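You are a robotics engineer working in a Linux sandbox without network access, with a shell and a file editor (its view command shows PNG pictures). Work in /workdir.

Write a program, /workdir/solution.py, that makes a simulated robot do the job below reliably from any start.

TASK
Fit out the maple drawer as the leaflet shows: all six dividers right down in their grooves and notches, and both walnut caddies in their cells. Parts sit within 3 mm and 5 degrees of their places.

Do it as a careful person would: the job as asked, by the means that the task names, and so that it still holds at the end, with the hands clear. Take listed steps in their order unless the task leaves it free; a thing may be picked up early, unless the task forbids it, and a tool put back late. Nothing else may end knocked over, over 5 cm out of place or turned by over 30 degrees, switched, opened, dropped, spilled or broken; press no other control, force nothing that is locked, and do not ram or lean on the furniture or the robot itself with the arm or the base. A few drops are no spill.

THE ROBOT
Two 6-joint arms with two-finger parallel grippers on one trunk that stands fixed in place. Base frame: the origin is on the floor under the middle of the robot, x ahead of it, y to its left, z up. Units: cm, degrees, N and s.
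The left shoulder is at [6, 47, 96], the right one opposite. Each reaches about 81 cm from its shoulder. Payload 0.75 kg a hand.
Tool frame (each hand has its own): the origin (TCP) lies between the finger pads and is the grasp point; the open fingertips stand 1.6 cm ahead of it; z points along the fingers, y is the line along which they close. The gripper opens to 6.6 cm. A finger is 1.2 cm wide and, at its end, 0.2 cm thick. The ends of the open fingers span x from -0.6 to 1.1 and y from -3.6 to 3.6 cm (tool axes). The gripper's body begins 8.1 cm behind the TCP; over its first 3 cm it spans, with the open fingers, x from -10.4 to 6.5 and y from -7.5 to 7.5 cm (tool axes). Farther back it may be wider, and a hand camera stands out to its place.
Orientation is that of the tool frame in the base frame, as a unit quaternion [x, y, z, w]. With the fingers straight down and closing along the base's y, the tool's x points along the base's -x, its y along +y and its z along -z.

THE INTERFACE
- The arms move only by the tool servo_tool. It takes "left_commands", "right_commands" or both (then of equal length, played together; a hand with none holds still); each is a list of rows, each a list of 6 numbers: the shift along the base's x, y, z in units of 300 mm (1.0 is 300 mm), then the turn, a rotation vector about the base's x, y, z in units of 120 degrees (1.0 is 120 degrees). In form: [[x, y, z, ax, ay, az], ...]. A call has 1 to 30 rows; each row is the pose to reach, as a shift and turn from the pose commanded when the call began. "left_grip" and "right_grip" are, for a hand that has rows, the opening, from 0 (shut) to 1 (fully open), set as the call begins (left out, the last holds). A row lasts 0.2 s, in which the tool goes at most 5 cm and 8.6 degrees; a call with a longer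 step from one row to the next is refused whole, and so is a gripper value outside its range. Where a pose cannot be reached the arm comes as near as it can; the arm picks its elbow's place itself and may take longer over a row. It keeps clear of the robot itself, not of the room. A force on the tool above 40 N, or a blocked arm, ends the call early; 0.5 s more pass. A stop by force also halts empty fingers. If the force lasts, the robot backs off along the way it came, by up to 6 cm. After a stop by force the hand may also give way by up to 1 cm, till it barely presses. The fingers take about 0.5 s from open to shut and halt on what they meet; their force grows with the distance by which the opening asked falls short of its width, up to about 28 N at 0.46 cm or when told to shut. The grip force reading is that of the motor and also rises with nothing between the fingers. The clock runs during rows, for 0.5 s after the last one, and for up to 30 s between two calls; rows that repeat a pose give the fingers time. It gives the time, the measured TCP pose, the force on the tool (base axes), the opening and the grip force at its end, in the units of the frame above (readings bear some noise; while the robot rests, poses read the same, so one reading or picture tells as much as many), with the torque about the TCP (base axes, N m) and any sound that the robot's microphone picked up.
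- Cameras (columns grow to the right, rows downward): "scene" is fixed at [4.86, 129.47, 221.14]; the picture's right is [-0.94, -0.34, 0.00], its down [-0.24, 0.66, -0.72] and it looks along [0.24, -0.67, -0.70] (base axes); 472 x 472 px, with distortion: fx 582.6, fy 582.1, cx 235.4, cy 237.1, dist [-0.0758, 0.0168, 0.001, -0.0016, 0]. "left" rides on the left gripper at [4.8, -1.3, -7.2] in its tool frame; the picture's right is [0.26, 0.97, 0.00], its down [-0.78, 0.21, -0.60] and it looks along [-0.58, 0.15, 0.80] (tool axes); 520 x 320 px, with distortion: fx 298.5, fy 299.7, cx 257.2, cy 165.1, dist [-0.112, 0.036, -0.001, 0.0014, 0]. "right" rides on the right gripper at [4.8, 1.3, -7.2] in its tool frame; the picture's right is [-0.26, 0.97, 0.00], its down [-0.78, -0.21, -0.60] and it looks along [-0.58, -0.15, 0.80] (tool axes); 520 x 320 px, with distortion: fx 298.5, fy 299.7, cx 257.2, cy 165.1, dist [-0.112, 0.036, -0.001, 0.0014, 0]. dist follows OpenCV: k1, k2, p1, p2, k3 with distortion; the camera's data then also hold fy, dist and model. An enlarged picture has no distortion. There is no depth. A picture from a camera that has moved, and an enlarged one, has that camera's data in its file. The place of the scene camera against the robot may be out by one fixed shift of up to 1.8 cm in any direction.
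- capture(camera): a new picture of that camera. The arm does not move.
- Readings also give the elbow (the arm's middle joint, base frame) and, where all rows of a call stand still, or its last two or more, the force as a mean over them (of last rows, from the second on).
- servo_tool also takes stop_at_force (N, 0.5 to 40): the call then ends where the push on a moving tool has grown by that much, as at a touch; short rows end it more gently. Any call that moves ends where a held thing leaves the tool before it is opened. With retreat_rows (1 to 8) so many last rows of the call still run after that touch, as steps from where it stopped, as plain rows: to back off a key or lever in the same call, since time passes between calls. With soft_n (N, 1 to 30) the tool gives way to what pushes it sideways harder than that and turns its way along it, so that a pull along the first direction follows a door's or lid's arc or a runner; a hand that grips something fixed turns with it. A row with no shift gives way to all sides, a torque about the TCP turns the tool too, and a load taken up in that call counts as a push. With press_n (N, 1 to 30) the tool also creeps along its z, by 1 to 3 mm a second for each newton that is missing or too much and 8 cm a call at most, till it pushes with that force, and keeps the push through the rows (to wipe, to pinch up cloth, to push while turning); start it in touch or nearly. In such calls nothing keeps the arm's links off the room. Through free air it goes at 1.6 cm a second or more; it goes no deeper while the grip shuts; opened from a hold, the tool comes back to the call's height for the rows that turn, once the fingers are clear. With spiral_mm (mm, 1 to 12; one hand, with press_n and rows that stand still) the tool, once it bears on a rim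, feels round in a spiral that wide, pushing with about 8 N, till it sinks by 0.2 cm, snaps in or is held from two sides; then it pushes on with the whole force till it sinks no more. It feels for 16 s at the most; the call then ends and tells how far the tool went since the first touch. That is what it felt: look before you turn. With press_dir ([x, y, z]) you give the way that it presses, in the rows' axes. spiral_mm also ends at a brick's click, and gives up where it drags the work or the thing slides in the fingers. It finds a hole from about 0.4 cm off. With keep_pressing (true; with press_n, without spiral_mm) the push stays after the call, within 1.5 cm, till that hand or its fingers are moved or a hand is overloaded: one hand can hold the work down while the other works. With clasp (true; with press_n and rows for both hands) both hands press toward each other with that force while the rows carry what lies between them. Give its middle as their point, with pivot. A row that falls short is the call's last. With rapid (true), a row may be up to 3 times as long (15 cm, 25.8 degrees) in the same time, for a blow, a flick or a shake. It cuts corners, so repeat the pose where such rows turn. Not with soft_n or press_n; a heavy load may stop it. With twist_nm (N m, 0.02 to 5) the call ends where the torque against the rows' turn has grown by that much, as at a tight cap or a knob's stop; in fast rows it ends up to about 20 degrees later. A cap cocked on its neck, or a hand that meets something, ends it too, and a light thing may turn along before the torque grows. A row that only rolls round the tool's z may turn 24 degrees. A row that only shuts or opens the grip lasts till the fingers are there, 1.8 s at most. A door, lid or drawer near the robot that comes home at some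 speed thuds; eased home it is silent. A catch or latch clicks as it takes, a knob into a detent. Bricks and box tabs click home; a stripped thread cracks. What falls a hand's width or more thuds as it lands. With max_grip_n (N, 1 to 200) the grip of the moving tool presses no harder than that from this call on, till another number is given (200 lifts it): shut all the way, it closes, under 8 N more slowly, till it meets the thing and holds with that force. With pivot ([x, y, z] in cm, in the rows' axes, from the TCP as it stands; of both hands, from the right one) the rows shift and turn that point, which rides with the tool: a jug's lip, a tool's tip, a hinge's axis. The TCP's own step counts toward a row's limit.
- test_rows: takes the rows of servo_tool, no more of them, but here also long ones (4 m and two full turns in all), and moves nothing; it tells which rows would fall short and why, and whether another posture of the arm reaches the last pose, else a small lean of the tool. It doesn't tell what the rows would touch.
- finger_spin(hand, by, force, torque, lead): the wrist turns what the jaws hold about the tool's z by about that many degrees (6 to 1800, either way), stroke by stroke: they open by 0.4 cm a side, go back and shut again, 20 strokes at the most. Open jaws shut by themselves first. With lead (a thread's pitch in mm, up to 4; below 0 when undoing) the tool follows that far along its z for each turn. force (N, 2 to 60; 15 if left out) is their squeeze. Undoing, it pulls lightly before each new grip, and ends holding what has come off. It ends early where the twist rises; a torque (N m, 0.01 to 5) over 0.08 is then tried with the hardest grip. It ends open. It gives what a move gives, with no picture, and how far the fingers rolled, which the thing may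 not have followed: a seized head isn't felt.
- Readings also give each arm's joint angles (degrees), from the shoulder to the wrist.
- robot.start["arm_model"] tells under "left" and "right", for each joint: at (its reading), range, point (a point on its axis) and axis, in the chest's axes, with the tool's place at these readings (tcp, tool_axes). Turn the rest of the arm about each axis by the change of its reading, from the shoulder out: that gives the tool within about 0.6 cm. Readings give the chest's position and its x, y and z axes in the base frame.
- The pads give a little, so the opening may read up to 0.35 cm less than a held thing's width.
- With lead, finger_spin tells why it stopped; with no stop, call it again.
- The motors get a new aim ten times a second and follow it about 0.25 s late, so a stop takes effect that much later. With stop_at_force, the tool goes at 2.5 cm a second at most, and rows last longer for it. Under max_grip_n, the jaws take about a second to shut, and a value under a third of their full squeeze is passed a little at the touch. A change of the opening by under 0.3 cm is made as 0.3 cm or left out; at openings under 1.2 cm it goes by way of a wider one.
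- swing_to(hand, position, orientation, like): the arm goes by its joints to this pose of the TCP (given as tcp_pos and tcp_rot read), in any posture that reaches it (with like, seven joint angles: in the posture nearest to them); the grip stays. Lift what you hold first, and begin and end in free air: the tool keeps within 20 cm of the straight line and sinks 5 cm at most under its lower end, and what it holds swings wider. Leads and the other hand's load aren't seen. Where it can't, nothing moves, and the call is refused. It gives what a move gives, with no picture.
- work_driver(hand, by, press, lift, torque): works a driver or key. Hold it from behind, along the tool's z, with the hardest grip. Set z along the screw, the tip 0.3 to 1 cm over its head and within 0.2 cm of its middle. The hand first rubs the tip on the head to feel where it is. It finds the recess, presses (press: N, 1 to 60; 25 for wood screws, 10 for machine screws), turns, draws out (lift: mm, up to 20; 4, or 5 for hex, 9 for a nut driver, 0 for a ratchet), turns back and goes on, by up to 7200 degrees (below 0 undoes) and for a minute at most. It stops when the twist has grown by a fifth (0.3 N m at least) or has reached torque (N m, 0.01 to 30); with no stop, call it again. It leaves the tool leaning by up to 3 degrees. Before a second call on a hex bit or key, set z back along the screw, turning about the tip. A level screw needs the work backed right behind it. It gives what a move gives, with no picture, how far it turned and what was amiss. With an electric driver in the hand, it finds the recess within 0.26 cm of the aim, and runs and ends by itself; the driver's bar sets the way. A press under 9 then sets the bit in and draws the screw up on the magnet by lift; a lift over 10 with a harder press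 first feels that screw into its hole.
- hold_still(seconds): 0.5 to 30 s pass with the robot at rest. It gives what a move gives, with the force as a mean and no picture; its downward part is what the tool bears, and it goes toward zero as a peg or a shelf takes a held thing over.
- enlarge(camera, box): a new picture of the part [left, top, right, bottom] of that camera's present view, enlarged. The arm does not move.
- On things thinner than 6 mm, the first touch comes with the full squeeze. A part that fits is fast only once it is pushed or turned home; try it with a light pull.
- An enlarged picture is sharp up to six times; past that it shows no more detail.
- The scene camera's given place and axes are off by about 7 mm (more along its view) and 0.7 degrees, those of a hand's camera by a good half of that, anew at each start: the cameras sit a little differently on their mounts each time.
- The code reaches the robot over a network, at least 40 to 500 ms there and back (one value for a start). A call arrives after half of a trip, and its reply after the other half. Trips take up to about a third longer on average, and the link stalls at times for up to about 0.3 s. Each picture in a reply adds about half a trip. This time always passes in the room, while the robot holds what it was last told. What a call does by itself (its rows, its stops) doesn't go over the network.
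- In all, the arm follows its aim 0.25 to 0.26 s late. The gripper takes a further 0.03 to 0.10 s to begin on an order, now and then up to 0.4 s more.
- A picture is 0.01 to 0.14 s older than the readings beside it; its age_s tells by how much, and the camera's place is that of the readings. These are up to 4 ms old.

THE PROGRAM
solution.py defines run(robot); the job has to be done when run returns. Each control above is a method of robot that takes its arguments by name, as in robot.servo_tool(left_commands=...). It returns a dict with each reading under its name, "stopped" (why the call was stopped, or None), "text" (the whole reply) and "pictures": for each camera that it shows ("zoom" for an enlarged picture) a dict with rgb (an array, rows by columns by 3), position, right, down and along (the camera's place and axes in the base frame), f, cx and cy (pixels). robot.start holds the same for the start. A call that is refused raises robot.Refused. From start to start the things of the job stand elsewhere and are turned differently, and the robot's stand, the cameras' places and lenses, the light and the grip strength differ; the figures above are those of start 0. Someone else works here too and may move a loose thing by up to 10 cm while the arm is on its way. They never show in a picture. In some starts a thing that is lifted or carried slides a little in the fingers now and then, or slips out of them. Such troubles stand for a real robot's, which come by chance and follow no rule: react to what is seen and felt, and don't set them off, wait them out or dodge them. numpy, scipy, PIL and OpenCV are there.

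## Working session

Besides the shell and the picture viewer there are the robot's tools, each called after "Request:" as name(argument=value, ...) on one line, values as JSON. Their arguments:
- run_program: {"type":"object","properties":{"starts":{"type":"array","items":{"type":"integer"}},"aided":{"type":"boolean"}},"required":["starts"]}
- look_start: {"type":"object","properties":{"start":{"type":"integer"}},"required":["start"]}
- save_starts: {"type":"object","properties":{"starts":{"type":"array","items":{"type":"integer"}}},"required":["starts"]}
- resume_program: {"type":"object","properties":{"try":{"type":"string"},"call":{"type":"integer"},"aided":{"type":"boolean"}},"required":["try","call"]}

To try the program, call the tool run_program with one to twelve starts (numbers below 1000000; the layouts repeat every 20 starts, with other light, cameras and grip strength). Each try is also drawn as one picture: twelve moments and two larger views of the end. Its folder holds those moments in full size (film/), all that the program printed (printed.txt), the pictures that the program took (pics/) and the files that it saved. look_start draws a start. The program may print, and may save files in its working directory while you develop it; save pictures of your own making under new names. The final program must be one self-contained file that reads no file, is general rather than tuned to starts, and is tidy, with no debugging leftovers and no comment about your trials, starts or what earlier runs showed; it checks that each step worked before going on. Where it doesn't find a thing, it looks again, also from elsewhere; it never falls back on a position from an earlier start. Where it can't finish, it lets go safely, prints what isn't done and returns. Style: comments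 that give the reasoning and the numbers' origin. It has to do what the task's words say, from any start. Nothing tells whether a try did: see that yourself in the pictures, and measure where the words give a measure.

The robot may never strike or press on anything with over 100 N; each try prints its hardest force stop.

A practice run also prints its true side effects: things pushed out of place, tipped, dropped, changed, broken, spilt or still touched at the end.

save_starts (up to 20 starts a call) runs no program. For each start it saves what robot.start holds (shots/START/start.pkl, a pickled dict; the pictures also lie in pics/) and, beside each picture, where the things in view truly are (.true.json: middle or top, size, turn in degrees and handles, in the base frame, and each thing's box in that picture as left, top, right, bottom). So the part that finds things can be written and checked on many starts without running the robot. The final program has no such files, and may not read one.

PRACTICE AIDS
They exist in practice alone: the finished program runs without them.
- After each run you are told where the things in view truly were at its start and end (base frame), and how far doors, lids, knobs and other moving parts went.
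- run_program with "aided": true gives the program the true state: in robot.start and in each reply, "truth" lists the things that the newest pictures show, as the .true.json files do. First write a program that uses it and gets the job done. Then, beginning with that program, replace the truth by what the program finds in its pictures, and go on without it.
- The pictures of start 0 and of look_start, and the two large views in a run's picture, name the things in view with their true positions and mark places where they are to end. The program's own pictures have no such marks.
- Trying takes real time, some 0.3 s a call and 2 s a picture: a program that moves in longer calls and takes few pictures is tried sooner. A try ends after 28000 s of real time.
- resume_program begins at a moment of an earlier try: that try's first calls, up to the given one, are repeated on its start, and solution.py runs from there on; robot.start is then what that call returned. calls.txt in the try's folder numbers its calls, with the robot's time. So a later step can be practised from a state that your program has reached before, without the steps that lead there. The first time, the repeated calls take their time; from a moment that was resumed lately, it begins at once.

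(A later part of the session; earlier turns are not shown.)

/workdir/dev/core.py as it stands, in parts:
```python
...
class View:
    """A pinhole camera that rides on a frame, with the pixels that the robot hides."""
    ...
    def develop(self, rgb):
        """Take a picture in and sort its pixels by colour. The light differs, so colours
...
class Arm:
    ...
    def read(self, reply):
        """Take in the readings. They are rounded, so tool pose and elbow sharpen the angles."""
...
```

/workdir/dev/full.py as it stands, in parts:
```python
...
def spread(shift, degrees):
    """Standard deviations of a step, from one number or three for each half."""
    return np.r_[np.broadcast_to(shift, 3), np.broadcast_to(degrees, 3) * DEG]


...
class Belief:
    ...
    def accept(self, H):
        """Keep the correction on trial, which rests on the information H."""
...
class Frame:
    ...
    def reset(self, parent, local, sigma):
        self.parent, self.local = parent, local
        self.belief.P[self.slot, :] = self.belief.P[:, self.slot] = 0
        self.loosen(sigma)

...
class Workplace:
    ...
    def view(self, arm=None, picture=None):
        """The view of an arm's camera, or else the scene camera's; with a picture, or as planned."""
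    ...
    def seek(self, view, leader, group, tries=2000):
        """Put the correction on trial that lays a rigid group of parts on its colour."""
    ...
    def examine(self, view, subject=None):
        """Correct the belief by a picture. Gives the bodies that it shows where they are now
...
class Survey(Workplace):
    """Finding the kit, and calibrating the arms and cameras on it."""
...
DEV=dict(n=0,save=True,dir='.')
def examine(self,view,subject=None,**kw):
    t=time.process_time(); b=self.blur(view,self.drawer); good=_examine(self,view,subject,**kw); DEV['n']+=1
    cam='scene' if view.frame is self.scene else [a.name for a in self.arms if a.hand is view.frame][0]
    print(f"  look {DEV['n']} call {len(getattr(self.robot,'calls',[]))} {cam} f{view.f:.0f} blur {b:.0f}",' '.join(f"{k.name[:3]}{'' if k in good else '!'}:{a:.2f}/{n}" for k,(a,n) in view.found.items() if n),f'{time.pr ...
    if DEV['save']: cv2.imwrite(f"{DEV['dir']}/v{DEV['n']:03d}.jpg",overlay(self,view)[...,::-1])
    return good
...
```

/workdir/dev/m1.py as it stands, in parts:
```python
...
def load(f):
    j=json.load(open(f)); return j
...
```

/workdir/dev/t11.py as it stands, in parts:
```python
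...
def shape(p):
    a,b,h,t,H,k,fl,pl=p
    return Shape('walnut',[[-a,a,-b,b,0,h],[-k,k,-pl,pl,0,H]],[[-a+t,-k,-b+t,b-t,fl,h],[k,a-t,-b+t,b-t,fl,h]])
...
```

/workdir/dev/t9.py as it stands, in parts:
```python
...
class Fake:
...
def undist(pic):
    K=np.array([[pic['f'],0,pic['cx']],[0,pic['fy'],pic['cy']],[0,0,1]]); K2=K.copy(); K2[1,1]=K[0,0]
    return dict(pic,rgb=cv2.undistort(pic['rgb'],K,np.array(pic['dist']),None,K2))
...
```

View /workdir/start0/pics/000_scene.png

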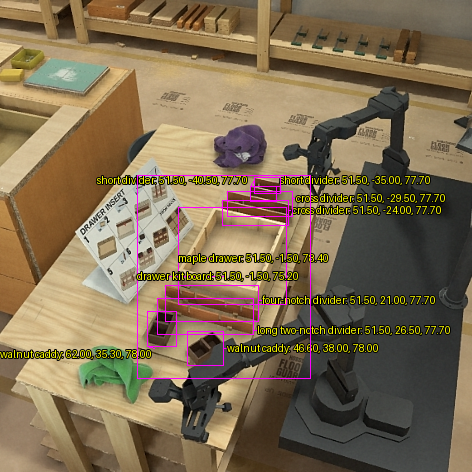

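```bash
cd /workdir; for s in 15 4 5; do echo == $s; grep -E '^@|DEPTH|opening' runs/010_start$s/printed.txt | cut -c1-210; done; grep -v look runs/009_start4/printed.txt | head -40 | cut -c1-220
```

```text
== 15
DEPTH 2.6
   opening 0.51 [ 0.31 -0.84  0.55 -0.16  0.   -0.  ]
@  high     [ -1.9   4.1 -34.5] [ -1.9   0.1 -32.3] -> [ -0.3   2.7 -32.8] [ -0.2  -2.5 -33.3] lean 0.5 [ 0.31  0.82 -0.38  0.02  0.04 -0.45] [-1.5, 3.1, -0.4] [-0.04, 0.02, 0.02] ([32.3, -1.5, 87.4], [84.9, 90
@  hov 0    [-2.3 -1.1 -0.4] [ -1.9  -0.8 -16.2] -> [-2.1 -0.9 -0.8] [ -1.8  -1.1 -16.4] lean 0.5 [-0.01 -0.37  0.18 -0.1  -0.19  0.04] [0.3, -0.5, -1.7] [0.01, 0.05, 0.01] ([32.3, -1.4, 85.0], [81.8, 88.2])
@  in       [-2.1  0.3  5.5] [-1.8  0.3 -9.6] -> [-2.   0.2  4.6] [ -1.7  -0.  -10. ] lean 0.4 [-0.01 -0.11  0.43  0.15 -0.53 -0.03] [-1.5, 3.1, 0.2] [-0.03, 0.0, -0.01] ([32.5, -1.6, 84.2], [81.1, 87.3])
@  hov 0.15 [-1.9  0.6 -4. ] [ -1.6   1.3 -18. ] -> [-2.   0.7 -3.7] [ -1.7   1.1 -17.7] lean 0.4 [ 0.01 -0.04 -0.05 -0.13  0.07 -0.06] [1.2, -2.0, -0.3] [0.02, -0.01, 0.02] ([32.5, -1.6, 85.2], [81.9, 88.4])
@  in       [-1.5  1.3  5.4] [-1.2  1.7 -8.1] -> [-1.3  0.9  4.4] [-1.1  2.  -7.7] lean 0.6 [-0.01  0.08 -0.04  0.05 -0.05 -0.1 ] [0.4, -1.0, -0.6] [0.04, 0.04, 0.01] ([32.5, -1.5, 84.3], [81.2, 87.4])
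@  hov -0.15 [-1.3 -0.9 -3.9] [ -1.   -0.7 -18.2] -> [-1.8 -1.2 -3.4] [ -1.4  -1.1 -19.1] lean 0.9 [-0.01 -0.24  0.34  0.11 -0.15  0.  ] [0.9, -1.4, -1.2] [-0.05, -0.04, -0.01] ([32.3, -1.5, 85.2], [82.0, 88.4]
@  in       [-0.8 -2.3  3.7] [-0.6 -1.9 -8.7] -> [-0.3 -2.2  0.5] [-0.2 -1.9 -5.5] lean -0.3 [-0.05  0.18 -0.03 -0.13  0.03  0.04] [-0.8, 2.7, -0.4] [-0.17, -0.01, 0.04] ([32.2, -1.5, 84.3], [81.6, 87.1])
@  hov 0.22 [-2.   2.  -5.4] [ -1.7   2.1 -19.6] -> [-2.1  2.  -5.2] [ -1.8   1.7 -19.7] lean -0.4 [ 0.01  0.03  0.05 -0.09 -0.04  0.02] [0.6, -1.7, -0.2] [-0.03, -0.04, 0.02] ([32.6, -1.6, 85.3], [82.0, 88.6])
@  in       [-2.3  2.2  5.8] [-2.   3.2 -9.2] -> [-2.2  1.3  3.6] [-2.1  3.8 -6.9] lean 0.5 [ 0.02  0.13 -0.08 -0.02  0.22 -0.16] [1.9, -3.3, -1.4] [0.03, 0.01, -0.03] ([32.6, -1.6, 84.3], [81.2, 87.3])
@  hov -0.22 [-3.7 -1.8 -5.4] [ -3.3  -2.7 -20.2] -> [-4.2 -2.3 -5. ] [ -3.8  -2.5 -20.4] lean 0.6 [ 0.04  0.27 -0.38  0.08 -0.03 -0.1 ] [-0.6, 1.7, -0.6] [0.02, -0.02, -0.01] ([32.1, -1.2, 85.4], [82.1, 88.6])
@  in       [-0.6 -1.5  4.1] [-0.4 -1.7 -8.1] -> [-0.2 -0.3  1.9] [-0.1 -2.4 -5.5] lean -0.3 [ 0.02  0.05  0.16 -0.04  0.09 -0.  ] [1.3, -2.1, -0.5] [0.05, -0.02, 0.03] ([32.2, -1.5, 84.3], [81.4, 87.2])
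@  hov 0.1  [-2.2  0.4 -2.9] [ -1.9   1.  -16.6] -> [-2.2  0.7 -4.1] [ -2.    0.  -15.8] lean 0.1 [-0.02 -0.16  0.   -0.06  0.15 -0.08] [3.1, -4.3, -0.2] [0.06, 0.04, 0.02] ([32.4, -1.6, 85.1], [81.9, 88.2])
@  in       [-1.2  0.3  4.4] [-0.9 -0.8 -9. ] -> [-1.3  0.2  3.9] [-1.1 -0.7 -8.6] lean 0.2 [-0.04  0.23 -0.16 -0.15 -0.2   0.21] [0.7, 0.4, -0.6] [0.0, -0.01, 0.02] ([32.4, -1.5, 84.3], [81.2, 87.5])
@  rim      [ 2.  10.6 -3.7] [  2.4  10.6 -20.8] -> [ 2.1 10.3 -4. ] [  2.6  11.1 -21.8] lean 0.4 [ 0.02  0.09 -0.32 -0.19  0.02  0.03] [-1.4, 2.3, -0.9] [-0.02, 0.01, 0.01] ([33.5, -1.9, 85.3], [82.0, 88.6])
@  press    [ 3.3 13.1 -4.4] [  3.7  12.9 -21.1] -> [ 3.1 12.8 -3.9] [  3.5  13.  -20.4] lean 0.3 [ 0.02  0.11  0.1   0.16 -0.03 -0.12] [-0.4, -0.4, -0.7] [0.02, 0.02, 0.01] ([33.7, -2.0, 85.3], [82.0, 88.5])
@  press    [ 3.7 11.5 -1.1] [  4.1  12.8 -16.7] -> [ 3.6 11.5 -1.5] [  4.   12.9 -17.1] lean 0.3 [-0.    0.16 -0.15 -0.03  0.24  0.09] [1.0, -2.3, -0.1] [0.0, 0.03, 0.02] ([33.6, -2.0, 85.0], [81.8, 88.2])
@  press    [ 2.9 11.9  1.6] [  3.3  11.6 -14.5] -> [ 3.1 11.7 -0.2] [  3.3  11.8 -12.5] lean -0.3 [ 0.01  0.29 -0.5  -0.04  0.35 -0.2 ] [1.5, -1.0, -1.0] [0.02, -0.03, -0.01] ([33.5, -1.9, 84.7], [81.7, 87.7])
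@  press    [ 3.6 11.6  0.9] [  3.8  12.8 -11. ] -> [ 4.  11.6 -0.4] [ 4.2 12.9 -9.6] lean -0.9 [-0.    0.3  -0.28  0.05  0.24 -0.01] [0.4, -2.1, -0.5] [0.05, 0.02, 0.01] ([33.6, -2.0, 84.5], [81.7, 87.4])
@  press    [ 3.7 11.1  3.8] [ 3.9 12.4 -6.6] -> [ 4.1 11.2 -1.1] [ 4.1 12.1 -1.9] lean -2.6 [ 0.02  0.01  0.04 -0.07 -0.11  0.02] [-2.0, 3.2, -1.0] [-0.07, -0.08, 0.04] ([33.5, -1.9, 84.2], [81.7, 86.8])
@  press    [ 3.5 11.5  1.2] [ 3.5 12.6 -0.2] -> [ 3.7 11.6 -3. ] [ 3.8 12.3  4. ] lean -4.1 [ 0.05  0.1  -0.05  0.05 -0.16  0.08] [-1.0, 3.2, -1.1] [-0.03, -0.06, 0.0] ([33.6, -1.8, 84.0], [81.2, 86.9])
@  press    [ 4.5 10.9 -0.9] [ 4.6 11.7  6.7] -> [ 4.4 11.1 -0.7] [ 4.5 11.8  6.2] lean -4.0 [-0.07  0.21 -0.23  0.11  0.07 -0.07] [-1.1, 1.3, -1.1] [0.04, 0.02, -0.01] ([33.5, -1.9, 83.8], [80.9, 86.7])
== 4
DEPTH 1.0
   opening 0.5 [ 0.95 -0.53  0.97 -0.02 -0.18 -0.13]
@  high     [ -1.4   5.1 -32.3] [ -1.4   1.  -30.8] -> [ -1.9   5.8 -31.4] [ -1.9   0.8 -31.5] lean 0.3 [ 0.27  0.52 -0.31  0.14  0.18 -0.5 ] [-1.7, 1.9, -0.4] [-0.01, 0.02, 0.04] ([32.7, -1.3, 87.2], [84.7, 89
@  hov 0    [-1.6 -0.6 -3.5] [ -1.3  -1.4 -17.7] -> [-1.7 -0.8 -3.5] [ -1.4  -1.2 -18. ] lean 0.3 [-0.06 -0.09 -0.01 -0.02 -0.   -0.18] [0.1, 0.3, -1.5] [-0.03, -0.03, 0.03] ([32.3, -1.4, 85.1], [81.9, 88.3])
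@  in       [-1.9 -0.6  5.6] [-1.6 -0.8 -7.7] -> [-1.4  0.1  5.4] [-1.2 -0.8 -7. ] lean 0.1 [-0.01  0.18 -0.3  -0.09  0.13 -0.04] [0.9, -1.2, -0.5] [0.01, 0.04, 0.02] ([32.4, -1.5, 84.1], [81.1, 87.2])
@  hov 0.15 [-2.8  1.9 -4.1] [ -2.5   1.9 -19.3] -> [-2.1  1.9 -4.4] [ -1.8   1.5 -18.9] lean 0.3 [-0.01  0.   -0.03 -0.04  0.24  0.  ] [1.5, -2.8, -1.2] [0.03, 0.0, 0.03] ([32.6, -1.6, 85.2], [82.0, 88.4])
@  in       [-0.3 -0.1  4.4] [ 0.   1.2 -8.4] -> [-0.2 -0.4  3.5] [ 0.   1.2 -7.9] lean 0.5 [ 0.02  0.27 -0.29 -0.09 -0.21 -0.19] [-1.9, 2.6, -0.9] [-0.03, -0.06, 0.01] ([32.5, -1.4, 84.3], [81.2, 87.4])
@  hov -0.15 [-1.4 -0.5 -6.6] [ -1.1  -1.5 -19.2] -> [-1.5 -0.7 -6.8] [ -1.2  -1.2 -19.5] lean 0.5 [ 0.05  0.09 -0.01 -0.06  0.05 -0.09] [-0.2, 1.4, -1.7] [-0.02, -0.04, 0.0] ([32.3, -1.5, 85.4], [82.2, 88.5])
@  in       [-2.9 -1.4  5.5] [-2.5 -1.5 -8.6] -> [-2.8 -0.7  5.9] [-2.4 -1.8 -8.5] lean 0.5 [ 0.04  0.25 -0.34  0.06  0.03  0.02] [-1.5, 4.1, -1.6] [-0.01, -0.03, 0.05] ([32.3, -1.4, 84.2], [81.0, 87.4])
@  hov 0.22 [-2.6  1.6 -7.2] [ -2.3   2.  -21.5] -> [-2.7  1.6 -7.6] [ -2.4   1.4 -21.5] lean 0.6 [-0.05  0.09  0.2  -0.03 -0.19 -0.11] [-1.4, 2.7, -1.3] [-0.02, -0.04, 0.03] ([32.6, -1.6, 85.5], [82.2, 88.7])
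@  in       [-3.5  1.7  6.5] [-3.1  1.1 -9. ] -> [-3.6  2.6  7.8] [ -3.1   0.7 -10. ] lean 0.2 [-0.04 -0.02  0.1  -0.3   0.15  0.14] [-1.6, 1.5, -0.7] [-0.17, -0.01, -0.01] ([32.6, -1.7, 84.2], [80.8, 87.5])
@  hov -0.22 [-1.9 -1.8 -6. ] [ -1.6  -2.3 -19.1] -> [-2.  -1.4 -6.1] [ -1.8  -2.4 -19.1] lean 0.2 [ 0.03  0.13 -0.14 -0.05  0.08 -0.04] [-1.5, 1.9, -1.0] [-0.03, -0.02, -0.02] ([32.2, -1.4, 85.3], [82.2, 88.4]
@  in       [-3.7 -2.3  5.6] [-3.4 -1.4 -9.3] -> [-2.1 -2.1 -1.1] [-2.1 -1.6 -2.4] lean -2.3 [ 0.09  0.26 -0.31  0.09 -0.15  0.25] [0.2, 1.6, -1.1] [0.04, 0.05, -0.01] ([32.2, -1.3, 84.2], [81.7, 86.8])
@  hov 0.1  [-1.9  1.7 -5. ] [ -1.6   1.9 -18.7] -> [-1.9  1.8 -4.8] [ -1.6   1.7 -18.8] lean -2.4 [ 0.05 -0.13  0.24 -0.02 -0.12  0.03] [-0.3, 2.5, -0.6] [-0.04, -0.04, -0.02] ([32.6, -1.6, 85.2], [82.0, 88.4]
@  in       [-1.1 -0.5  2.7] [ -0.8  -1.4 -10.4] -> [ 0.1  0.5 -2.5] [ 0.1 -1.9 -5.1] lean -0.4 [-0.16  0.47 -0.31  0.03 -0.25  0.02] [-2.7, 4.4, -0.4] [-0.04, 0.0, -0.01] ([32.3, -1.5, 84.4], [81.8, 87.0])
@  rim      [ 4.4 12.6 -5.7] [  4.8  13.1 -21.5] -> [ 4.1 12.5 -4.7] [  4.6  12.6 -21.1] lean -0.3 [ 0.03 -0.36  0.91 -0.05 -0.34  0.12] [2.7, -4.8, -0.2] [0.07, 0.03, -0.02] ([33.7, -2.1, 85.3], [82.0, 88.7])
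@  press    [ 3.7 13.1 -2.2] [  4.1  12.2 -18.1] -> [ 3.6 13.3 -2.7] [  4.1  12.  -18.8] lean -0.3 [ 0.02 -0.02  0.08 -0.    0.17 -0.08] [1.6, -2.1, -0.9] [-0.04, -0.04, 0.02] ([33.7, -2.0, 85.1], [81.8, 88.4])
@  press    [ 3.9 12.9 -1.4] [  4.3  12.1 -16.9] -> [ 3.8 12.8 -1.2] [  4.3  11.9 -17.2] lean -0.2 [ 0.05  0.05  0.11 -0.12  0.15  0.05] [1.6, -3.6, -0.2] [-0.01, 0.0, 0.0] ([33.6, -2.1, 85.0], [81.7, 88.2])
@  press    [ 2.8 12.5  4.3] [  3.3  11.7 -12.3] -> [ 4.3 12.8 -0.7] [ 4.4 11.6 -7.4] lean -2.0 [ 0.05  0.18 -0.67 -0.09  0.66  0.04] [0.8, -1.4, -1.3] [0.02, 0.02, -0.04] ([33.6, -2.0, 84.5], [81.6, 87.3])
@  press    [ 5.  12.7 -0.8] [ 5.1 11.6 -7.3] -> [ 4.6 12.9 -0.7] [ 4.7 11.6 -7.4] lean -2.0 [-0.05  0.23 -0.25  0.06  0.33 -0.07] [0.8, 0.9, -1.7] [0.02, -0.01, 0.03] ([33.6, -2.0, 84.5], [81.6, 87.3])
@  press    [ 4.3 12.5  4.8] [ 4.4 10.8 -1.1] -> [ 5.2 12.8 -0.3] [ 5.2 10.4  4.2] lean -3.9 [ 0.03  0.34 -1.11 -0.22  1.11 -0.03] [2.3, -4.0, -0.1] [-0.22, -0.07, 0.05] ([33.5, -2.0, 83.9], [81.2, 86.6])
@  press    [ 4.5 12.9 -0. ] [ 4.5 10.6  3.7] -> [ 4.9 12.9 -0.5] [ 5.  10.7  4.5] lean -4.1 [ 0.04  0.45 -0.85 -0.14  0.61 -0.02] [-0.4, -0.2, -0.7] [-0.05, -0.04, 0.03] ([33.6, -1.9, 83.9], [81.2, 86.6])
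@  press    [ 5.4 13.3  0.6] [ 5.5 11.4  5.8] -> [ 5.7 13.4 -0.8] [ 5.8 11.5  7.4] lean -4.6 [ 0.02  0.41 -0.51 -0.04  0.42  0.  ] [0.2, -0.3, 0.1] [0.07, 0.02, 0.0] ([33.6, -2.0, 83.7], [80.8, 86.7])
== 5
DEPTH 1.8
   opening 0.53 [-0.01  0.3   0.29  0.1   0.11  0.03]
@  high     [  0.5   2.3 -34.6] [  0.5   0.9 -32.5] -> [  1.6   4.  -35.5] [  1.6   1.9 -31.7] lean -0.3 [ 0.14  0.39  0.35 -0.06 -0.34 -0.13] [-1.0, 2.4, -0.5] [0.03, -0.03, -0.01] ([32.6, -1.6, 87.5], [84.8, 
@  hov 0    [-1.1 -0.1 -4.8] [ -0.8   0.1 -17.4] -> [-1.2 -0.2 -5.3] [ -0.9   0.3 -17.7] lean -0.3 [ 0.03 -0.03 -0.05 -0.14  0.17  0.08] [1.6, -2.8, -0.4] [0.02, -0.02, -0.01] ([32.4, -1.5, 85.3], [82.1, 88.4])
@  in       [-1.6  0.1  7.3] [-1.3  0.2 -6.6] -> [-1.5  0.5  6.4] [-1.3 -0.2 -5.5] lean -0.7 [ 0.04 -0.23  0.22 -0.06 -0.08  0.06] [0.0, -0.6, 0.3] [-0.02, -0.05, 0.04] ([32.4, -1.5, 84.1], [80.9, 87.2])
@  hov 0.15 [-1.5  1.5 -2.7] [ -1.2   1.  -15.4] -> [-1.8  1.6 -2.8] [ -1.5   1.3 -15.2] lean -0.6 [ 0.   -0.24  0.05 -0.02  0.02  0.08] [2.2, -4.4, -0.9] [0.05, 0.02, 0.03] ([32.5, -1.6, 85.0], [81.9, 88.1])
@  in       [-0.3  0.9  5.1] [-0.1  0.6 -5.8] -> [-0.1  0.6  5.2] [ 0.1  0.7 -5.9] lean -0.7 [-0.02 -0.22  0.33  0.05 -0.66  0.01] [-0.8, 2.8, -1.2] [-0.04, -0.06, 0.01] ([32.4, -1.4, 84.2], [81.1, 87.2])
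@  hov -0.15 [-1.5 -1.8 -6.6] [ -1.3  -0.7 -19.6] -> [-1.5 -1.7 -6.5] [ -1.2  -0.1 -19.8] lean -0.6 [ 0.01  0.11 -0.03  0.    0.02  0.17] [0.9, -1.3, 0.1] [0.05, -0.01, -0.01] ([32.2, -1.5, 85.4], [82.3, 88.6])
@  in       [-0.8 -0.3  7.4] [-0.5 -1.2 -6.7] -> [-0.7  0.2  6.4] [-0.5 -1.6 -5.8] lean -0.9 [ 0.01 -0.49  0.72  0.04 -0.29 -0.17] [2.5, -3.5, -0.6] [0.05, -0.02, 0.01] ([32.3, -1.5, 84.1], [80.9, 87.2])
@  hov 0.22 [-1.   3.3 -5.6] [ -0.8   2.6 -18.5] -> [-1.9  3.6 -5.3] [ -1.6   2.8 -18.3] lean -1.0 [ 0.05 -0.05  0.13  0.06 -0.17  0.13] [0.8, -3.4, 0.5] [0.07, 0.01, 0.02] ([32.7, -1.6, 85.3], [82.1, 88.4])
@  in       [-1.7  1.2  7.4] [-1.3  2.7 -6.9] -> [-0.9  0.8  6.7] [-0.6  2.7 -6.5] lean -0.8 [ 0.03  0.06 -0.34 -0.11  0.37 -0.21] [1.5, -2.3, -0.3] [0.05, 0.0, 0.0] ([32.5, -1.5, 84.1], [80.9, 87.2])
@  hov -0.22 [-2.4 -3.7 -1.8] [ -2.   -3.6 -17.1] -> [-2.8 -4.  -2.3] [ -2.4  -3.1 -17.6] lean -0.7 [-0.03 -0.21  0.04 -0.12 -0.16 -0.01] [-0.3, 0.8, -1.0] [-0.01, -0.05, 0.0] ([32.0, -1.3, 85.1], [81.8, 88.4])
@  in       [-1.2 -1.9  3.3] [-0.9 -2.3 -9.5] -> [ 0.  -1.8 -0.3] [ 0.1 -2.4 -5.4] lean -2.1 [ 0.03  0.12  0.21 -0.11 -0.22 -0.02] [-0.8, 1.0, 0.0] [0.06, 0.0, -0.01] ([32.2, -1.5, 84.4], [81.6, 87.1])
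@  hov 0.1  [ 0.4  0.3 -6. ] [  0.7   0.7 -18.6] -> [-0.2  0.7 -5.9] [  0.    1.4 -18.4] lean -2.1 [ 0.07  0.23 -0.38 -0.05 -0.05  0.03] [-0.8, 0.8, 0.0] [0.03, 0.02, -0.02] ([32.5, -1.5, 85.3], [82.1, 88.5])
@  in       [-1.6  0.7  3. ] [ -1.3   1.9 -10.2] -> [-0.8  0.5  2.8] [ -0.5   1.1 -10.2] lean -2.1 [ 0.04  0.02  0.51 -0.03 -0.64 -0.18] [-2.5, 3.3, -0.5] [-0.04, -0.03, -0.01] ([32.4, -1.5, 84.5], [81.3, 87.6]
@  rim      [ 2.5 11.5 -2.6] [  3.   10.5 -20.1] -> [ 3.  12.1 -2.5] [  3.5  11.  -19.8] lean -2.1 [-0.01 -0.17  0.06 -0.11 -0.13 -0.14] [0.9, -0.8, -0.5] [-0.01, -0.04, -0.03] ([33.5, -2.0, 85.2], [81.9, 88.5]
@  press    [ 3.4 12.7 -1.2] [  3.8  12.3 -17.1] -> [ 2.8 12.4 -1.2] [  3.2  12.4 -17.4] lean -2.1 [ 0.04  0.07 -0.39  0.04  0.4  -0.06] [1.0, 0.2, -1.4] [-0.02, -0.02, -0.01] ([33.6, -1.9, 85.0], [81.7, 88.4])
@  press    [ 2.3 10.7  1.9] [  2.7  12.3 -14.8] -> [ 2.7 10.8 -0.2] [  2.9  12.2 -12.5] lean -2.8 [-0.01  0.23 -0.78 -0.    0.48  0.16] [-0.6, 0.2, -1.3] [0.05, -0.01, 0.03] ([33.5, -1.9, 84.7], [81.6, 87.9])
@  press    [ 3.6 11.6  0. ] [  3.8  12.7 -12. ] -> [ 3.7 11.5 -0.2] [  3.9  12.7 -11.9] lean -2.9 [ 0.02 -0.06  0.19 -0.05 -0.14  0.16] [-0.9, 0.8, -0.4] [0.0, -0.05, -0.02] ([33.5, -2.0, 84.7], [81.6, 87.8])
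@  press    [ 4.3 11.7  2.6] [ 4.5 13.1 -8.9] -> [ 5.  11.8 -0.5] [ 5. 13. -6.] lean -4.0 [ 0.01 -0.18  0.34 -0.01 -0.1   0.16] [-1.2, 1.6, -1.4] [-0.03, -0.02, 0.01] ([33.6, -2.0, 84.4], [81.6, 87.3])
@  press    [ 5.  11.7  3. ] [ 5.1 13.  -2.7] -> [ 5.7 11.9 -0.6] [ 5.7 12.9  0.9] lean -5.3 [ 0.   -0.29  0.38 -0.02 -0.07  0.16] [0.8, -0.9, -1.2] [0.02, 0.0, -0.01] ([33.6, -2.1, 84.1], [81.6, 86.7])
@  press    [ 3.4 10.9  6.5] [ 3.4 10.4  5.7] -> [ 4.2 11.2 -0.9] [ 4.5 10.1 12.5] lean -7.9 [-0.02 -0.12 -0.65 -0.05  0.25 -0.14] [-2.4, 1.9, -1.3] [0.01, -0.03, 0.0] ([33.4, -1.8, 83.5], [80.4, 86.7])
@  press    [ 5.9 12.6 -4.1] [ 6.3 13.1 11.7] -> [ 5.8 12.5 -3.8] [ 6.2 13.  11.7] lean -7.9 [ 0.03  0.02 -0.04  0.1   0.08  0.14] [-1.6, 3.8, -1.8] [-0.02, 0.0, 0.01] ([33.6, -2.0, 83.7], [80.5, 87.0])
kit True [38.97 -0.31 75.16 -0.   -0.    0.01]
two-notch divider cost 0.9 left [1.14 0.   3.9 ] [6.1 0.  0.6]
   opening 0.54 [ 1.63  0.42 -0.48 -0.23 -0.17 -0.14]
   high     [  2.5  -1.7 -31.4] [  2.7  -1.2 -43.1] -> [ -0.2  -2.2 -32.9] [ -0.   -2.5 -44.3] lean -15.0 [1.4  0.01 3.78]
   hover    [-2.7  1.  -3.7] [ -2.4   0.3 -16.7] -> [-2.6  0.6 -1.9] [ -2.3   0.1 -15.6] lean -14.9 [1.38 0.01 3.93]
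   engaged  [-1.4 -0.4  5.1] [-1.2 -0.9 -5.9] -> [-0.8 -0.4  4.7] [-0.7 -0.8 -6.2] lean -14.9 [1.37 0.01 3.89]
   pushed   [0.7 1.3 3.8] [ 1.   2.9 -8.9] -> [-0.3  0.4  3.4] [-0.1  3.1 -7.6] lean -15.2 [1.49 0.01 3.93]
   level    [-0.2  1.7  5.1] [-0.2  5.1  2.6] -> [-0.7  0.5  5.9] [-0.7  5.5  3.2] lean -15.1 [1.53 0.02 4.  ]
   entered  [-1.1 -0.3 14. ] [-1.1  1.3 13.1] -> [-3.6 -0.9 24.5] [-2.7  1.2  1.4] lean -11.0 [1.44 0.03 4.04]
   hover    [-1.   1.2 -4.5] [ -0.8  -0.3 -16.5] -> [-2.   0.8 -0.9] [ -1.5  -0.9 -19.3] lean -9.8 [1.44 0.03 4.11]
   engaged  [-0.7  0.8  5.3] [-0.5  2.1 -5.7] -> [-0.7  0.6  4.6] [-0.6  2.  -4.6] lean -10.1 [1.46 0.04 4.12]
   pushed   [2.9 1.6 4.2] [ 3.1  3.2 -6.9] -> [3.6 1.  2.5] [ 3.7  2.9 -5.6] lean -10.7 [1.44 0.05 4.08]
   level    [5.3 0.3 7.8] [ 5.3  0.6 10. ] -> [ 5.3 -0.2  5.8] [ 5.5 -0.1 14.5] lean -11.8 [1.51 0.06 4.17]
   entered  [ 1.2 -0.  17.2] [ 1.2  0.5 17.6] -> [ 2.3 -1.1  6.3] [ 3.3  0.  31.4] lean -16.3 [1.68 0.07 4.19]
   hover    [-1.5  1.1 -5.8] [ -1.2  -0.1 -17.4] -> [-0.4  1.5 -8. ] [ -0.2  -0.2 -17.3] lean -16.7 [1.61 0.07 4.06]
   engaged  [-1.7 -0.4  5. ] [-1.5  0.1 -6.1] -> [-1.6 -0.7  5. ] [-1.4 -0.1 -6.4] lean -16.7 [1.59 0.07 4.04]
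   pushed   [2.  0.5 5.1] [ 2.2  1.5 -6.5] -> [ 1.8 -0.2  4.9] [ 1.9  1.6 -5.3] lean -16.9 [1.63 0.08 4.07]
   level    [4.1 0.3 8.4] [4.1 1.  8.6] -> [4.4 0.2 5.8] [ 4.5  0.6 12.1] lean -18.0 [1.67 0.08 4.08]
   entered  [ 1.8  0.6 16.3] [ 1.8  2.7 18.8] -> [3.4 0.4 5.2] [ 4.4  2.6 30.5] lean -22.2 [1.75 0.09 3.99]
   hover    [-1.   0.1 -3.4] [ -0.7  -0.5 -15.3] -> [-0.1  0.6 -4.9] [  0.   -0.7 -14.3] lean -22.6 [1.69 0.08 3.93]
   engaged  [-0.4  0.6  6.7] [-0.2  0.9 -3.9] -> [0.2 0.7 4.2] [ 0.3  0.7 -1.6] lean -23.5 [1.7  0.08 3.89]
   pushed   [2.8 0.1 5. ] [ 3.   0.1 -6. ] -> [2.8 0.  4. ] [ 2.9 -0.4 -5.3] lean -23.8 [1.72 0.09 3.86]
   level    [ 4.3 -0.1  7.6] [ 4.3 -0.9  7.7] -> [4.9 0.2 3.2] [ 5.  -1.2 13.2] lean -25.6 [1.78 0.09 3.86]
   entered  [ 1.   0.3 15.4] [ 1.   1.6 16.8] -> [2.6 0.1 2. ] [ 4.   1.9 31.2] lean -30.7 [1.88 0.09 3.75]
   half     [ 0.1 -3.8 18. ] [ 0.1 -5.8 15.2] -> [ 2.2 -3.9  2.1] [ 3.7 -5.7 32.6] lean -36.8 [1.98 0.09 3.63]
The left arm stopped: stopped in row 3 (left hand): the force on the tool passed its limit at 54 N (the readings are from after the stop); the commanded pose is now the measured one
Traceback (most recent call last):
  File "solution.py", line 1328, in run
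    try: main(rec)
         ~~~~^^^^^
  File "solution.py", line 1334, in main
    w.fit_in(part,goals)
    ~~~~~~~~^^^^^^^^^^^^
  File "solution.py", line 1281, in fit_in
    (self.insert if final else self.set_down)(arm, part, place)
    ~~~~~~~~~~~~~~~~~~~~~~~~~~~~~~~~~~~~~~~~~^^^^^^^^^^^^^^^^^^
```

```bash
cd /workdir/dev; cat t9.py | head -60; cat mont.py; ls ../runs/010_start4 | head -50; cat > t18.py <<'E'
import pickle,sys
exec(open('core.py').read())
ims=[]
for run in ['010_start4','010_start15','010_start5','008_start7','008_start14','006_start12']:
    L=pickle.load(open(f'../runs/{run}/log.pkl','rb'))
    pics=[(kw,r['pictures']['zoom']) for n,kw,r in L['calls'] if n=='enlarge']
    sel=[p for kw,p in pics if kw['camera']=='scene'][1:2]+[p for kw,p in pics if kw['camera']=='left'][:2]
    row=[]
    for p in sel:
        class F: 
            def pose(s): return np.eye(4)
        v=View(F(),np.eye(4),p['f'],(p['cx'],p['cy']),p['rgb'].shape[1::-1]); v.develop(p['rgb'])
        im=p['rgb'].astype(float); m=v.colours['walnut'][...,None]
        o=(im*(1-m)+m*np.array([0,255,0])).astype(np.uint8)
        row+= [cv2.resize(p['rgb'],(320,220)),cv2.resize(o,(320,220))]
    while len(row)<6: row.append(row[0]*0)
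    ims.append(np.concatenate(row,1))
cv2.imwrite('/tmp/wal.png',np.concatenate(ims,0)[...,::-1])
E
python3 t18.py
```

```text
from full import *
import json
from mont import montage
class Fake:
    def __init__(s,d): s.start=d; s.calls=[]
    def swing_to(s,**k): return s.start
def undist(pic):
    K=np.array([[pic['f'],0,pic['cx']],[0,pic['fy'],pic['cy']],[0,0,1]]); K2=K.copy(); K2[1,1]=K[0,0]
    return dict(pic,rgb=cv2.undistort(pic['rgb'],K,np.array(pic['dist']),None,K2))
if __name__=='__main__':
  DEV['save']=False; ims=[]
  for s in range(20):
    d=pickle.load(open(f'../shots/{s}/start.pkl','rb')); w=Survey(Fake(d))
    tr=[t for t in json.load(open(f'../shots/{s}/pics/000_scene.true.json'))['things'] if t['name']=='maple drawer'][0]['centre']
    v=w.view(None,undist(d['pictures']['scene'])); t=time.time()
    w.seek(v,w.board,w.dividers,12000); w.belief.accept(0*w.belief.P)
    print(s,unstep(w.board.pose())*[1,1,1,57,57,57]-[tr[0],tr[1],75.2,0,0,0],round(time.time()-t,1))
    w.board.reset(None,w.board.local,spread((1.5,1.5,.3),(.1,.1,1.5))); w.examine(v)
    for a in w.arms:
        v=w.view(a,undist(d['pictures'][a.name])); g=w.examine(v); w.find_fingers(a,[v]); print('     tool',a.tool.local[:3,3])
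        if s<6: ims.append(overlay(w,w.view(a,undist(d['pictures'][a.name])),1))
  montage(ims,3,'../pics/m.png')
import sys,numpy as np
from PIL import Image, ImageDraw
def montage(ims,cols,out,labels=None):
    ims=[Image.fromarray(i) if isinstance(i,np.ndarray) else i for i in ims]
    w=max(i.width for i in ims); h=max(i.height for i in ims)
    W=Image.new('RGB',(w*cols,h*((len(ims)+cols-1)//cols)))
    d=ImageDraw.Draw(W)
    for k,i in enumerate(ims):
        W.paste(i,((k%cols)*w,(k//cols)*h))
        d.text(((k%cols)*w+3,(k//cols)*h+3),str(labels[k] if labels else k),fill=(255,255,0))
    W.save(out)
if __name__=='__main__':
    montage([Image.open(f) for f in sys.argv[3:]],int(sys.argv[1]),sys.argv[2],[f.split('/')[-1] for f in sys.argv[3:]])
calls.txt
film
film.png
log.pkl
pics
printed.txt
solution.py
v001.jpg
v002.jpg
v003.jpg
v004.jpg
v005.jpg
v006.jpg
v007.jpg
v008.jpg
v009.jpg
v010.jpg
v011.jpg
v012.jpg
v013.jpg
v014.jpg
v015.jpg
v016.jpg
v017.jpg
v018.jpg
v019.jpg
v020.jpg
v021.jpg
v022.jpg
v023.jpg
v024.jpg
v025.jpg
v026.jpg
v027.jpg
v028.jpg
v029.jpg
v030.jpg
v031.jpg
v032.jpg
v033.jpg
v034.jpg
v035.jpg
v036.jpg
v037.jpg
v038.jpg
v039.jpg
v040.jpg
v041.jpg
v042.jpg
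v043.jpgTraceback (most recent call last):
  File "/workdir/dev/t18.py", line 16, in <module>
    while len(row)<6: row.append(row[0]*0)
                                 ~~~^^^
IndexError: list index out of range
```

View /tmp/wal.png

```text
The path /tmp/wal.png does not exist. Please provide a valid path.
```

```bash
cd /workdir/dev; sed -i "s/,'006_start12'\]/,'008_start3']/" t18.py; python3 t18.py
```

```text
Traceback (most recent call last):
  File "/workdir/dev/t18.py", line 16, in <module>
    while len(row)<6: row.append(row[0]*0)
                                 ~~~^^^
IndexError: list index out of range
```

View /tmp/wal.png

```text
The path /tmp/wal.png does not exist. Please provide a valid path.
```

```bash
cd /workdir/dev; python3 - <<'E'
import pickle,collections
for run in ['010_start4','010_start15','010_start5','008_start7','008_start14','008_start3','009_start4','007_start7']:
    L=pickle.load(open(f'../runs/{run}/log.pkl','rb'))
    print(run,collections.Counter((n,kw.get('camera')) for n,kw,r in L['calls']))
E
sed -i "s/'008_start7','008_start14','008_start3'/'007_start7','007_start3'/" t18.py; python3 t18.py
```

```text
010_start4 Counter({('servo_tool', None): 75, ('enlarge', 'right'): 28, ('enlarge', 'scene'): 23, ('enlarge', 'left'): 8, ('swing_to', None): 2})
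010_start15 Counter({('servo_tool', None): 70, ('enlarge', 'right'): 28, ('enlarge', 'scene'): 23, ('enlarge', 'left'): 8, ('swing_to', None): 2})
010_start5 Counter({('servo_tool', None): 72, ('enlarge', 'right'): 28, ('enlarge', 'scene'): 23, ('enlarge', 'left'): 8, ('swing_to', None): 2})
008_start7 Counter({('servo_tool', None): 127, ('swing_to', None): 2})
008_start14 Counter({('servo_tool', None): 127, ('swing_to', None): 2})
008_start3 Counter({('servo_tool', None): 127, ('swing_to', None): 2})
009_start4 Counter({('servo_tool', None): 66, ('enlarge', 'right'): 29, ('enlarge', 'scene'): 24, ('enlarge', 'left'): 9, ('swing_to', None): 3})
007_start7 Counter({('servo_tool', None): 75, ('enlarge', 'left'): 27, ('enlarge', 'right'): 8, ('enlarge', 'scene'): 3, ('swing_to', None): 2})
```

View /tmp/wal.png

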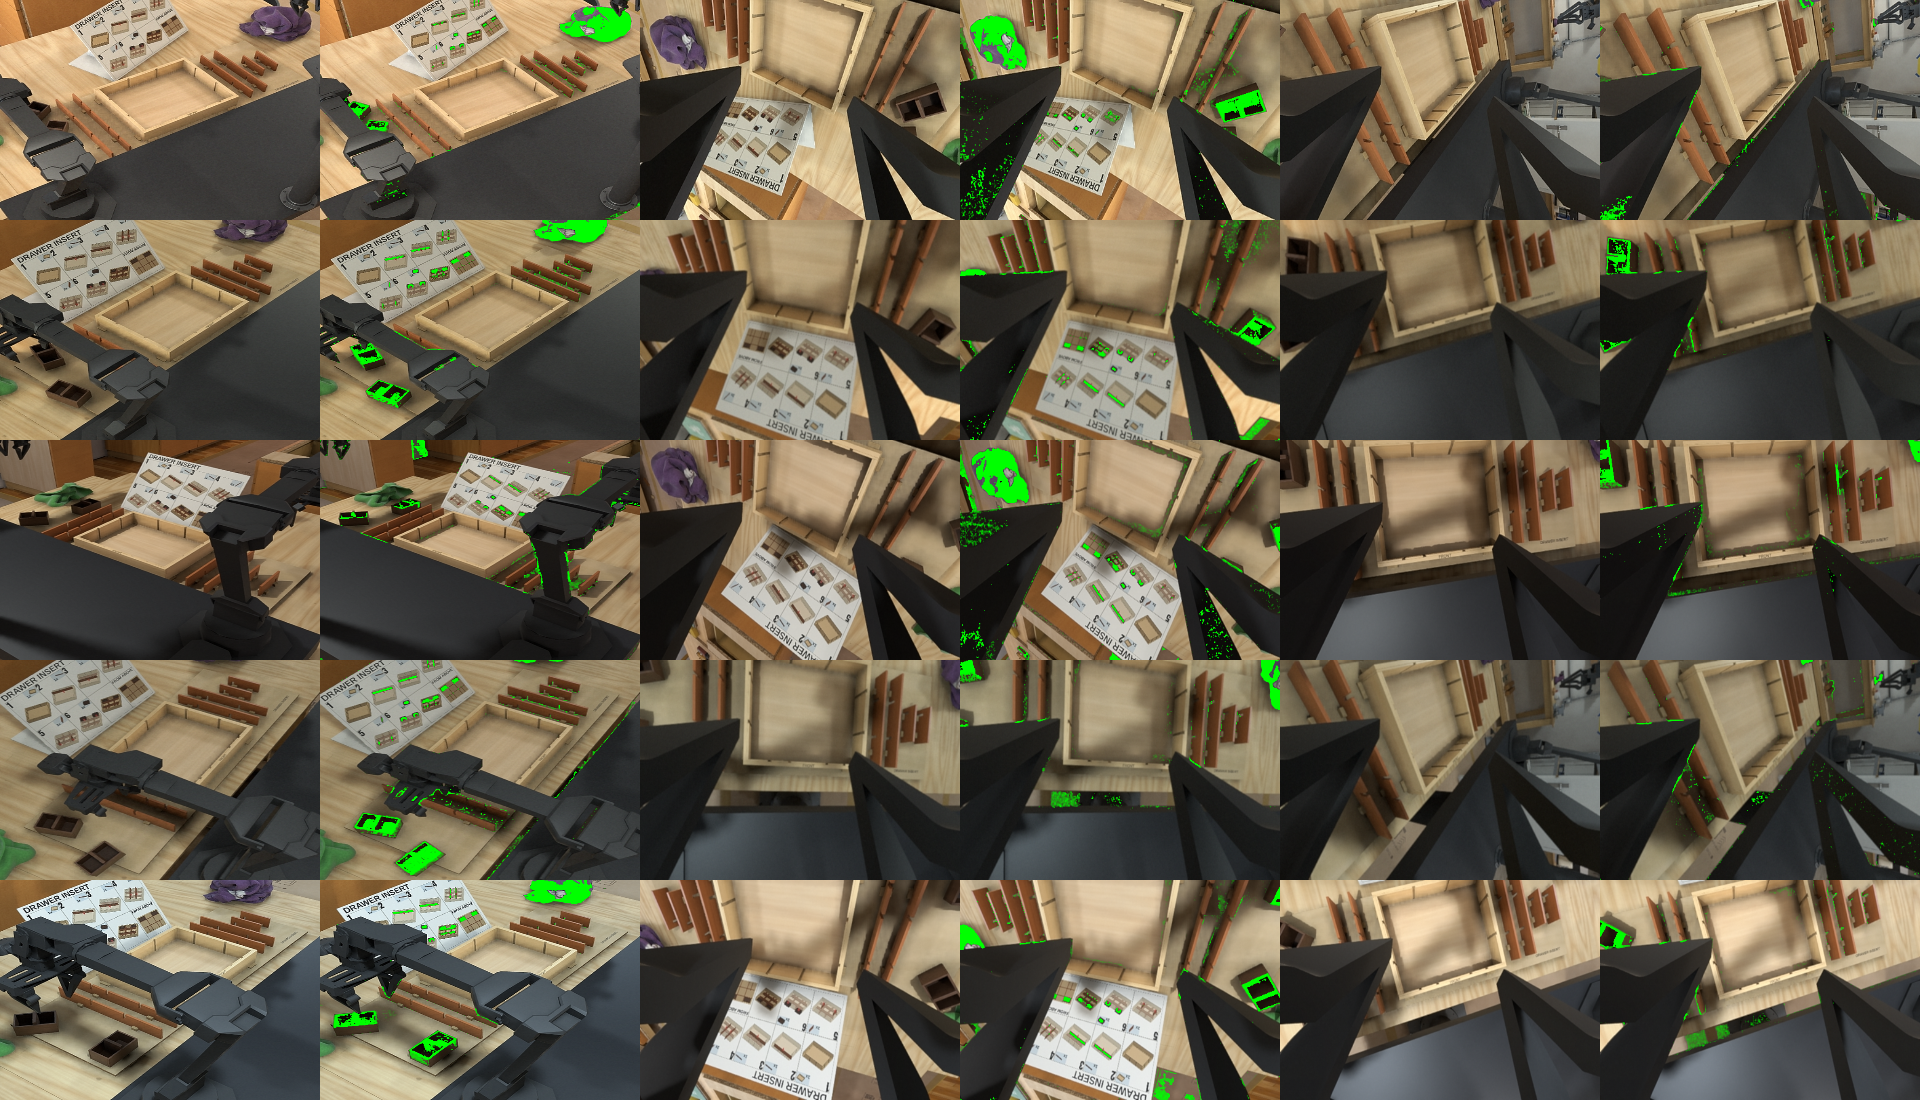

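```bash
cd /workdir/dev; cat ../src/p*.py rec.py > full.py; python3 -c "
import json
d=json.load(open('../shots/7/pics/000_scene.true.json'))
print(d.keys())
for t in d['things']: print(t)
" | cut -c1-400; cat > t19.py <<'E'
from t9 import *
DEV['save']=False
out={}
for s in range(20):
    d=pickle.load(open(f'../shots/{s}/start.pkl','rb')); w=Survey(Fake(d))
    v=w.view(None,undist(d['pictures']['scene']))
    w.seek(v,w.board,w.dividers,12000); w.belief.accept(0*w.belief.P)
    w.board.reset(None,w.board.local,spread((1.5,1.5,.3),(.1,.1,1.5))); w.examine(v)
    out[s]=(v.T,w.board.pose(),v.f,v.centre,undist(d['pictures']['scene'])['rgb'])
pickle.dump(out,open('/tmp/scenes.pkl','wb'))
E
python3 t19.py | cut -c1-150
```

```text
dict_keys(['time_s', 'things'])
{'name': 'four-notch divider', 'centre': [41.5, 31.0, 77.7], 'size': [31.3, 0.6, 5.0], 'yaw': 0.0, 'tilt': 0, 'foot_top_z': [75.2, 80.2], 'box': [135, 269, 243, 334]}
{'name': 'long two-notch divider', 'centre': [41.5, 36.5, 77.7], 'size': [31.3, 0.6, 5.0], 'yaw': 0.0, 'tilt': 0, 'foot_top_z': [75.2, 80.2], 'box': [122, 285, 231, 352]}
{'name': 'cross divider', 'centre': [41.5, -14.0, 77.7], 'size': [25.3, 0.6, 5.0], 'yaw': 0.0, 'tilt': 0, 'foot_top_z': [75.2, 80.2], 'box': [234, 160, 312, 204]}
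{'name': 'short divider', 'centre': [41.5, -25.0, 77.7], 'size': [10.1, 0.6, 5.0], 'yaw': 0.0, 'tilt': 0, 'foot_top_z': [75.2, 80.2], 'box': [273, 146, 304, 170]}
{'name': 'walnut caddy', 'centre': [34.8, 53.2, 77.9], 'size': [9.3, 5.6, 5.6], 'yaw': 75.0, 'tilt': 14, 'foot_top_z': [73.9, 81.9], 'box': [135, 363, 184, 413]}
{'name': 'cross divider', 'centre': [41.5, -19.5, 77.7], 'size': [25.3, 0.6, 5.0], 'yaw': 0.0, 'tilt': 0, 'foot_top_z': [75.2, 80.2], 'box': [243, 149, 320, 192]}
{'name': 'short divider', 'centre': [41.5, -30.5, 77.7], 'size': [10.1, 0.6, 5.0], 'yaw': 0.0, 'tilt': 0, 'foot_top_z': [75.2, 80.2], 'box': [281, 135, 312, 159]}
{'name': 'walnut caddy', 'centre': [49.5, 48.6, 78.0], 'size': [9.3, 5.6, 5.6], 'yaw': 16.0, 'tilt': 0, 'foot_top_z': [75.2, 80.8], 'box': [96, 325, 144, 361]}
{'name': 'maple drawer', 'centre': [41.5, 8.5, 78.4], 'size': [33.0, 27.0, 6.4], 'yaw': -90.0, 'tilt': 0, 'foot_top_z': [75.2, 81.6], 'box': [157, 170, 306, 300]}
{'name': 'drawer kit board', 'centre': [41.5, 8.5, 75.2], 'size': [88.0, 32.0, 2.4], 'yaw': -90.0, 'tilt': 0, 'foot_top_z': [74.0, 76.4], 'box': [87, 126, 349, 410]}
{'name': 'polishing cloth', 'centre': [59.9, 62.5, 76.6], 'corners': [[68.1, 67.9, 74.3], [50.4, 69.9, 74.4], [49.9, 58.0, 74.3], [70.0, 57.7, 75.1]], 'top_z': 82.3, 'own_corners': [[65.7, 70.1, 74.4], [61.5, 60.5, 74.2], [50.4, 69.9, 74.4], [70.0, 57.7, 75.1]], 'lies_open': 0.21, 'box': [9, 337, 99, 423]}
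  look 1 call 0 scene f583 blur 14 dra:0.61/24 two:0.78/50 fou:0.82/58 cro:0.61/20 cro:0.82/36 sho:0.82/10 sho:0.85/24 0.7s
  look 2 call 0 scene f583 blur 15 dra!:0.00/1 two:0.73/37 fou:0.77/16 cro:0.80/49 cro:0.81/46 sho:0.81/23 sho:0.79/21 0.6s
  look 3 call 0 scene f428 blur 15 dra:0.62/15 two:0.69/37 fou:0.64/24 cro:0.79/40 cro:0.83/44 sho:0.79/25 sho:0.82/24 0.6s
  look 4 call 0 scene f550 blur 16 dra:0.79/22 two:0.75/52 fou:0.75/42 cro:0.74/11 cro:0.81/20 sho:0.83/13 sho:0.83/23 0.6s
  look 5 call 0 scene f583 blur 15 dra!:0.59/7 two:0.62/16 fou:0.70/16 cro:0.81/37 cro:0.79/37 sho:0.80/18 sho:0.82/18 0.6s
  look 6 call 0 scene f583 blur 17 dra:0.81/42 two:0.76/23 fou:0.65/9 cro:0.74/22 cro:0.67/16 sho!:0.86/5 sho:0.79/13 0.6s
  look 7 call 0 scene f572 blur 17 dra:0.76/26 two:0.74/45 fou:0.70/51 cro:0.75/16 cro:0.75/22 sho!:0.86/2 sho:0.76/21 0.6s
  look 8 call 0 scene f534 blur 15 dra:0.55/15 two:0.80/53 fou:0.69/57 cro:0.76/47 cro:0.81/53 sho:0.75/20 sho:0.85/8 0.6s
  look 9 call 0 scene f545 blur 16 dra!:0.86/6 two:0.80/59 fou:0.75/63 cro:0.73/28 cro:0.79/28 sho:0.81/8 sho:0.85/11 0.6s
  look 10 call 0 scene f405 blur 14 dra:0.77/10 two:0.79/50 fou:0.69/51 cro:0.85/22 cro:0.83/30 sho:0.85/21 sho:0.78/24 0.6s
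  look 11 call 0 scene f552 blur 16 dra:0.81/24 two:0.77/33 fou:0.69/22 cro:0.74/37 cro:0.81/35 sho:0.79/16 sho:0.83/20 0.6s
  look 12 call 0 scene f583 blur 17 dra:0.78/10 two:0.69/68 fou:0.77/79 cro!:0.57/7 cro:0.68/18 sho!:0.50/5 sho:0.84/28 0.6s
  look 13 call 0 scene f416 blur 14 dra:0.51/32 two:0.76/69 fou:0.78/80 cro:0.82/9 cro:0.83/27 sho!:0.85/5 sho:0.86/17 0.7s
  look 14 call 0 scene f583 blur 15 dra:0.54/25 two:0.81/42 fou:0.62/18 cro:0.72/32 cro:0.77/32 sho:0.79/21 sho:0.74/18 0.6s
  look 15 call 0 scene f583 blur 18 dra!:0.86/6 two:0.79/26 fou:0.51/17 cro:0.74/62 cro:0.78/60 sho:0.79/27 sho:0.74/26 0.7s
  look 16 call 0 scene f583 blur 15 dra!:0.57/6 two:0.81/18 fou:0.64/18 cro:0.79/38 cro:0.78/39 sho:0.78/18 sho:0.78/19 0.5s
  look 17 call 0 scene f450 blur 16 dra:0.78/17 two:0.81/65 fou:0.74/73 cro:0.80/54 cro:0.82/55 sho:0.82/24 sho:0.81/25 0.6s
  look 18 call 0 scene f425 blur 15 dra!:0.52/5 two:0.86/55 fou:0.82/57 cro:0.78/11 cro:0.82/22 sho:0.78/9 sho:0.74/13 0.5s
  look 19 call 0 scene f583 blur 17 dra:0.58/27 two:0.83/68 fou:0.78/79 cro!:0.42/5 cro!:0.72/7 sho!:0.83/4 sho:0.83/10 0.6s
  look 20 call 0 scene f583 blur 15 dra:0.70/20 two:0.73/46 fou:0.69/47 cro:0.64/20 cro:0.83/35 sho:0.80/14 sho:0.84/26 0.5s
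```

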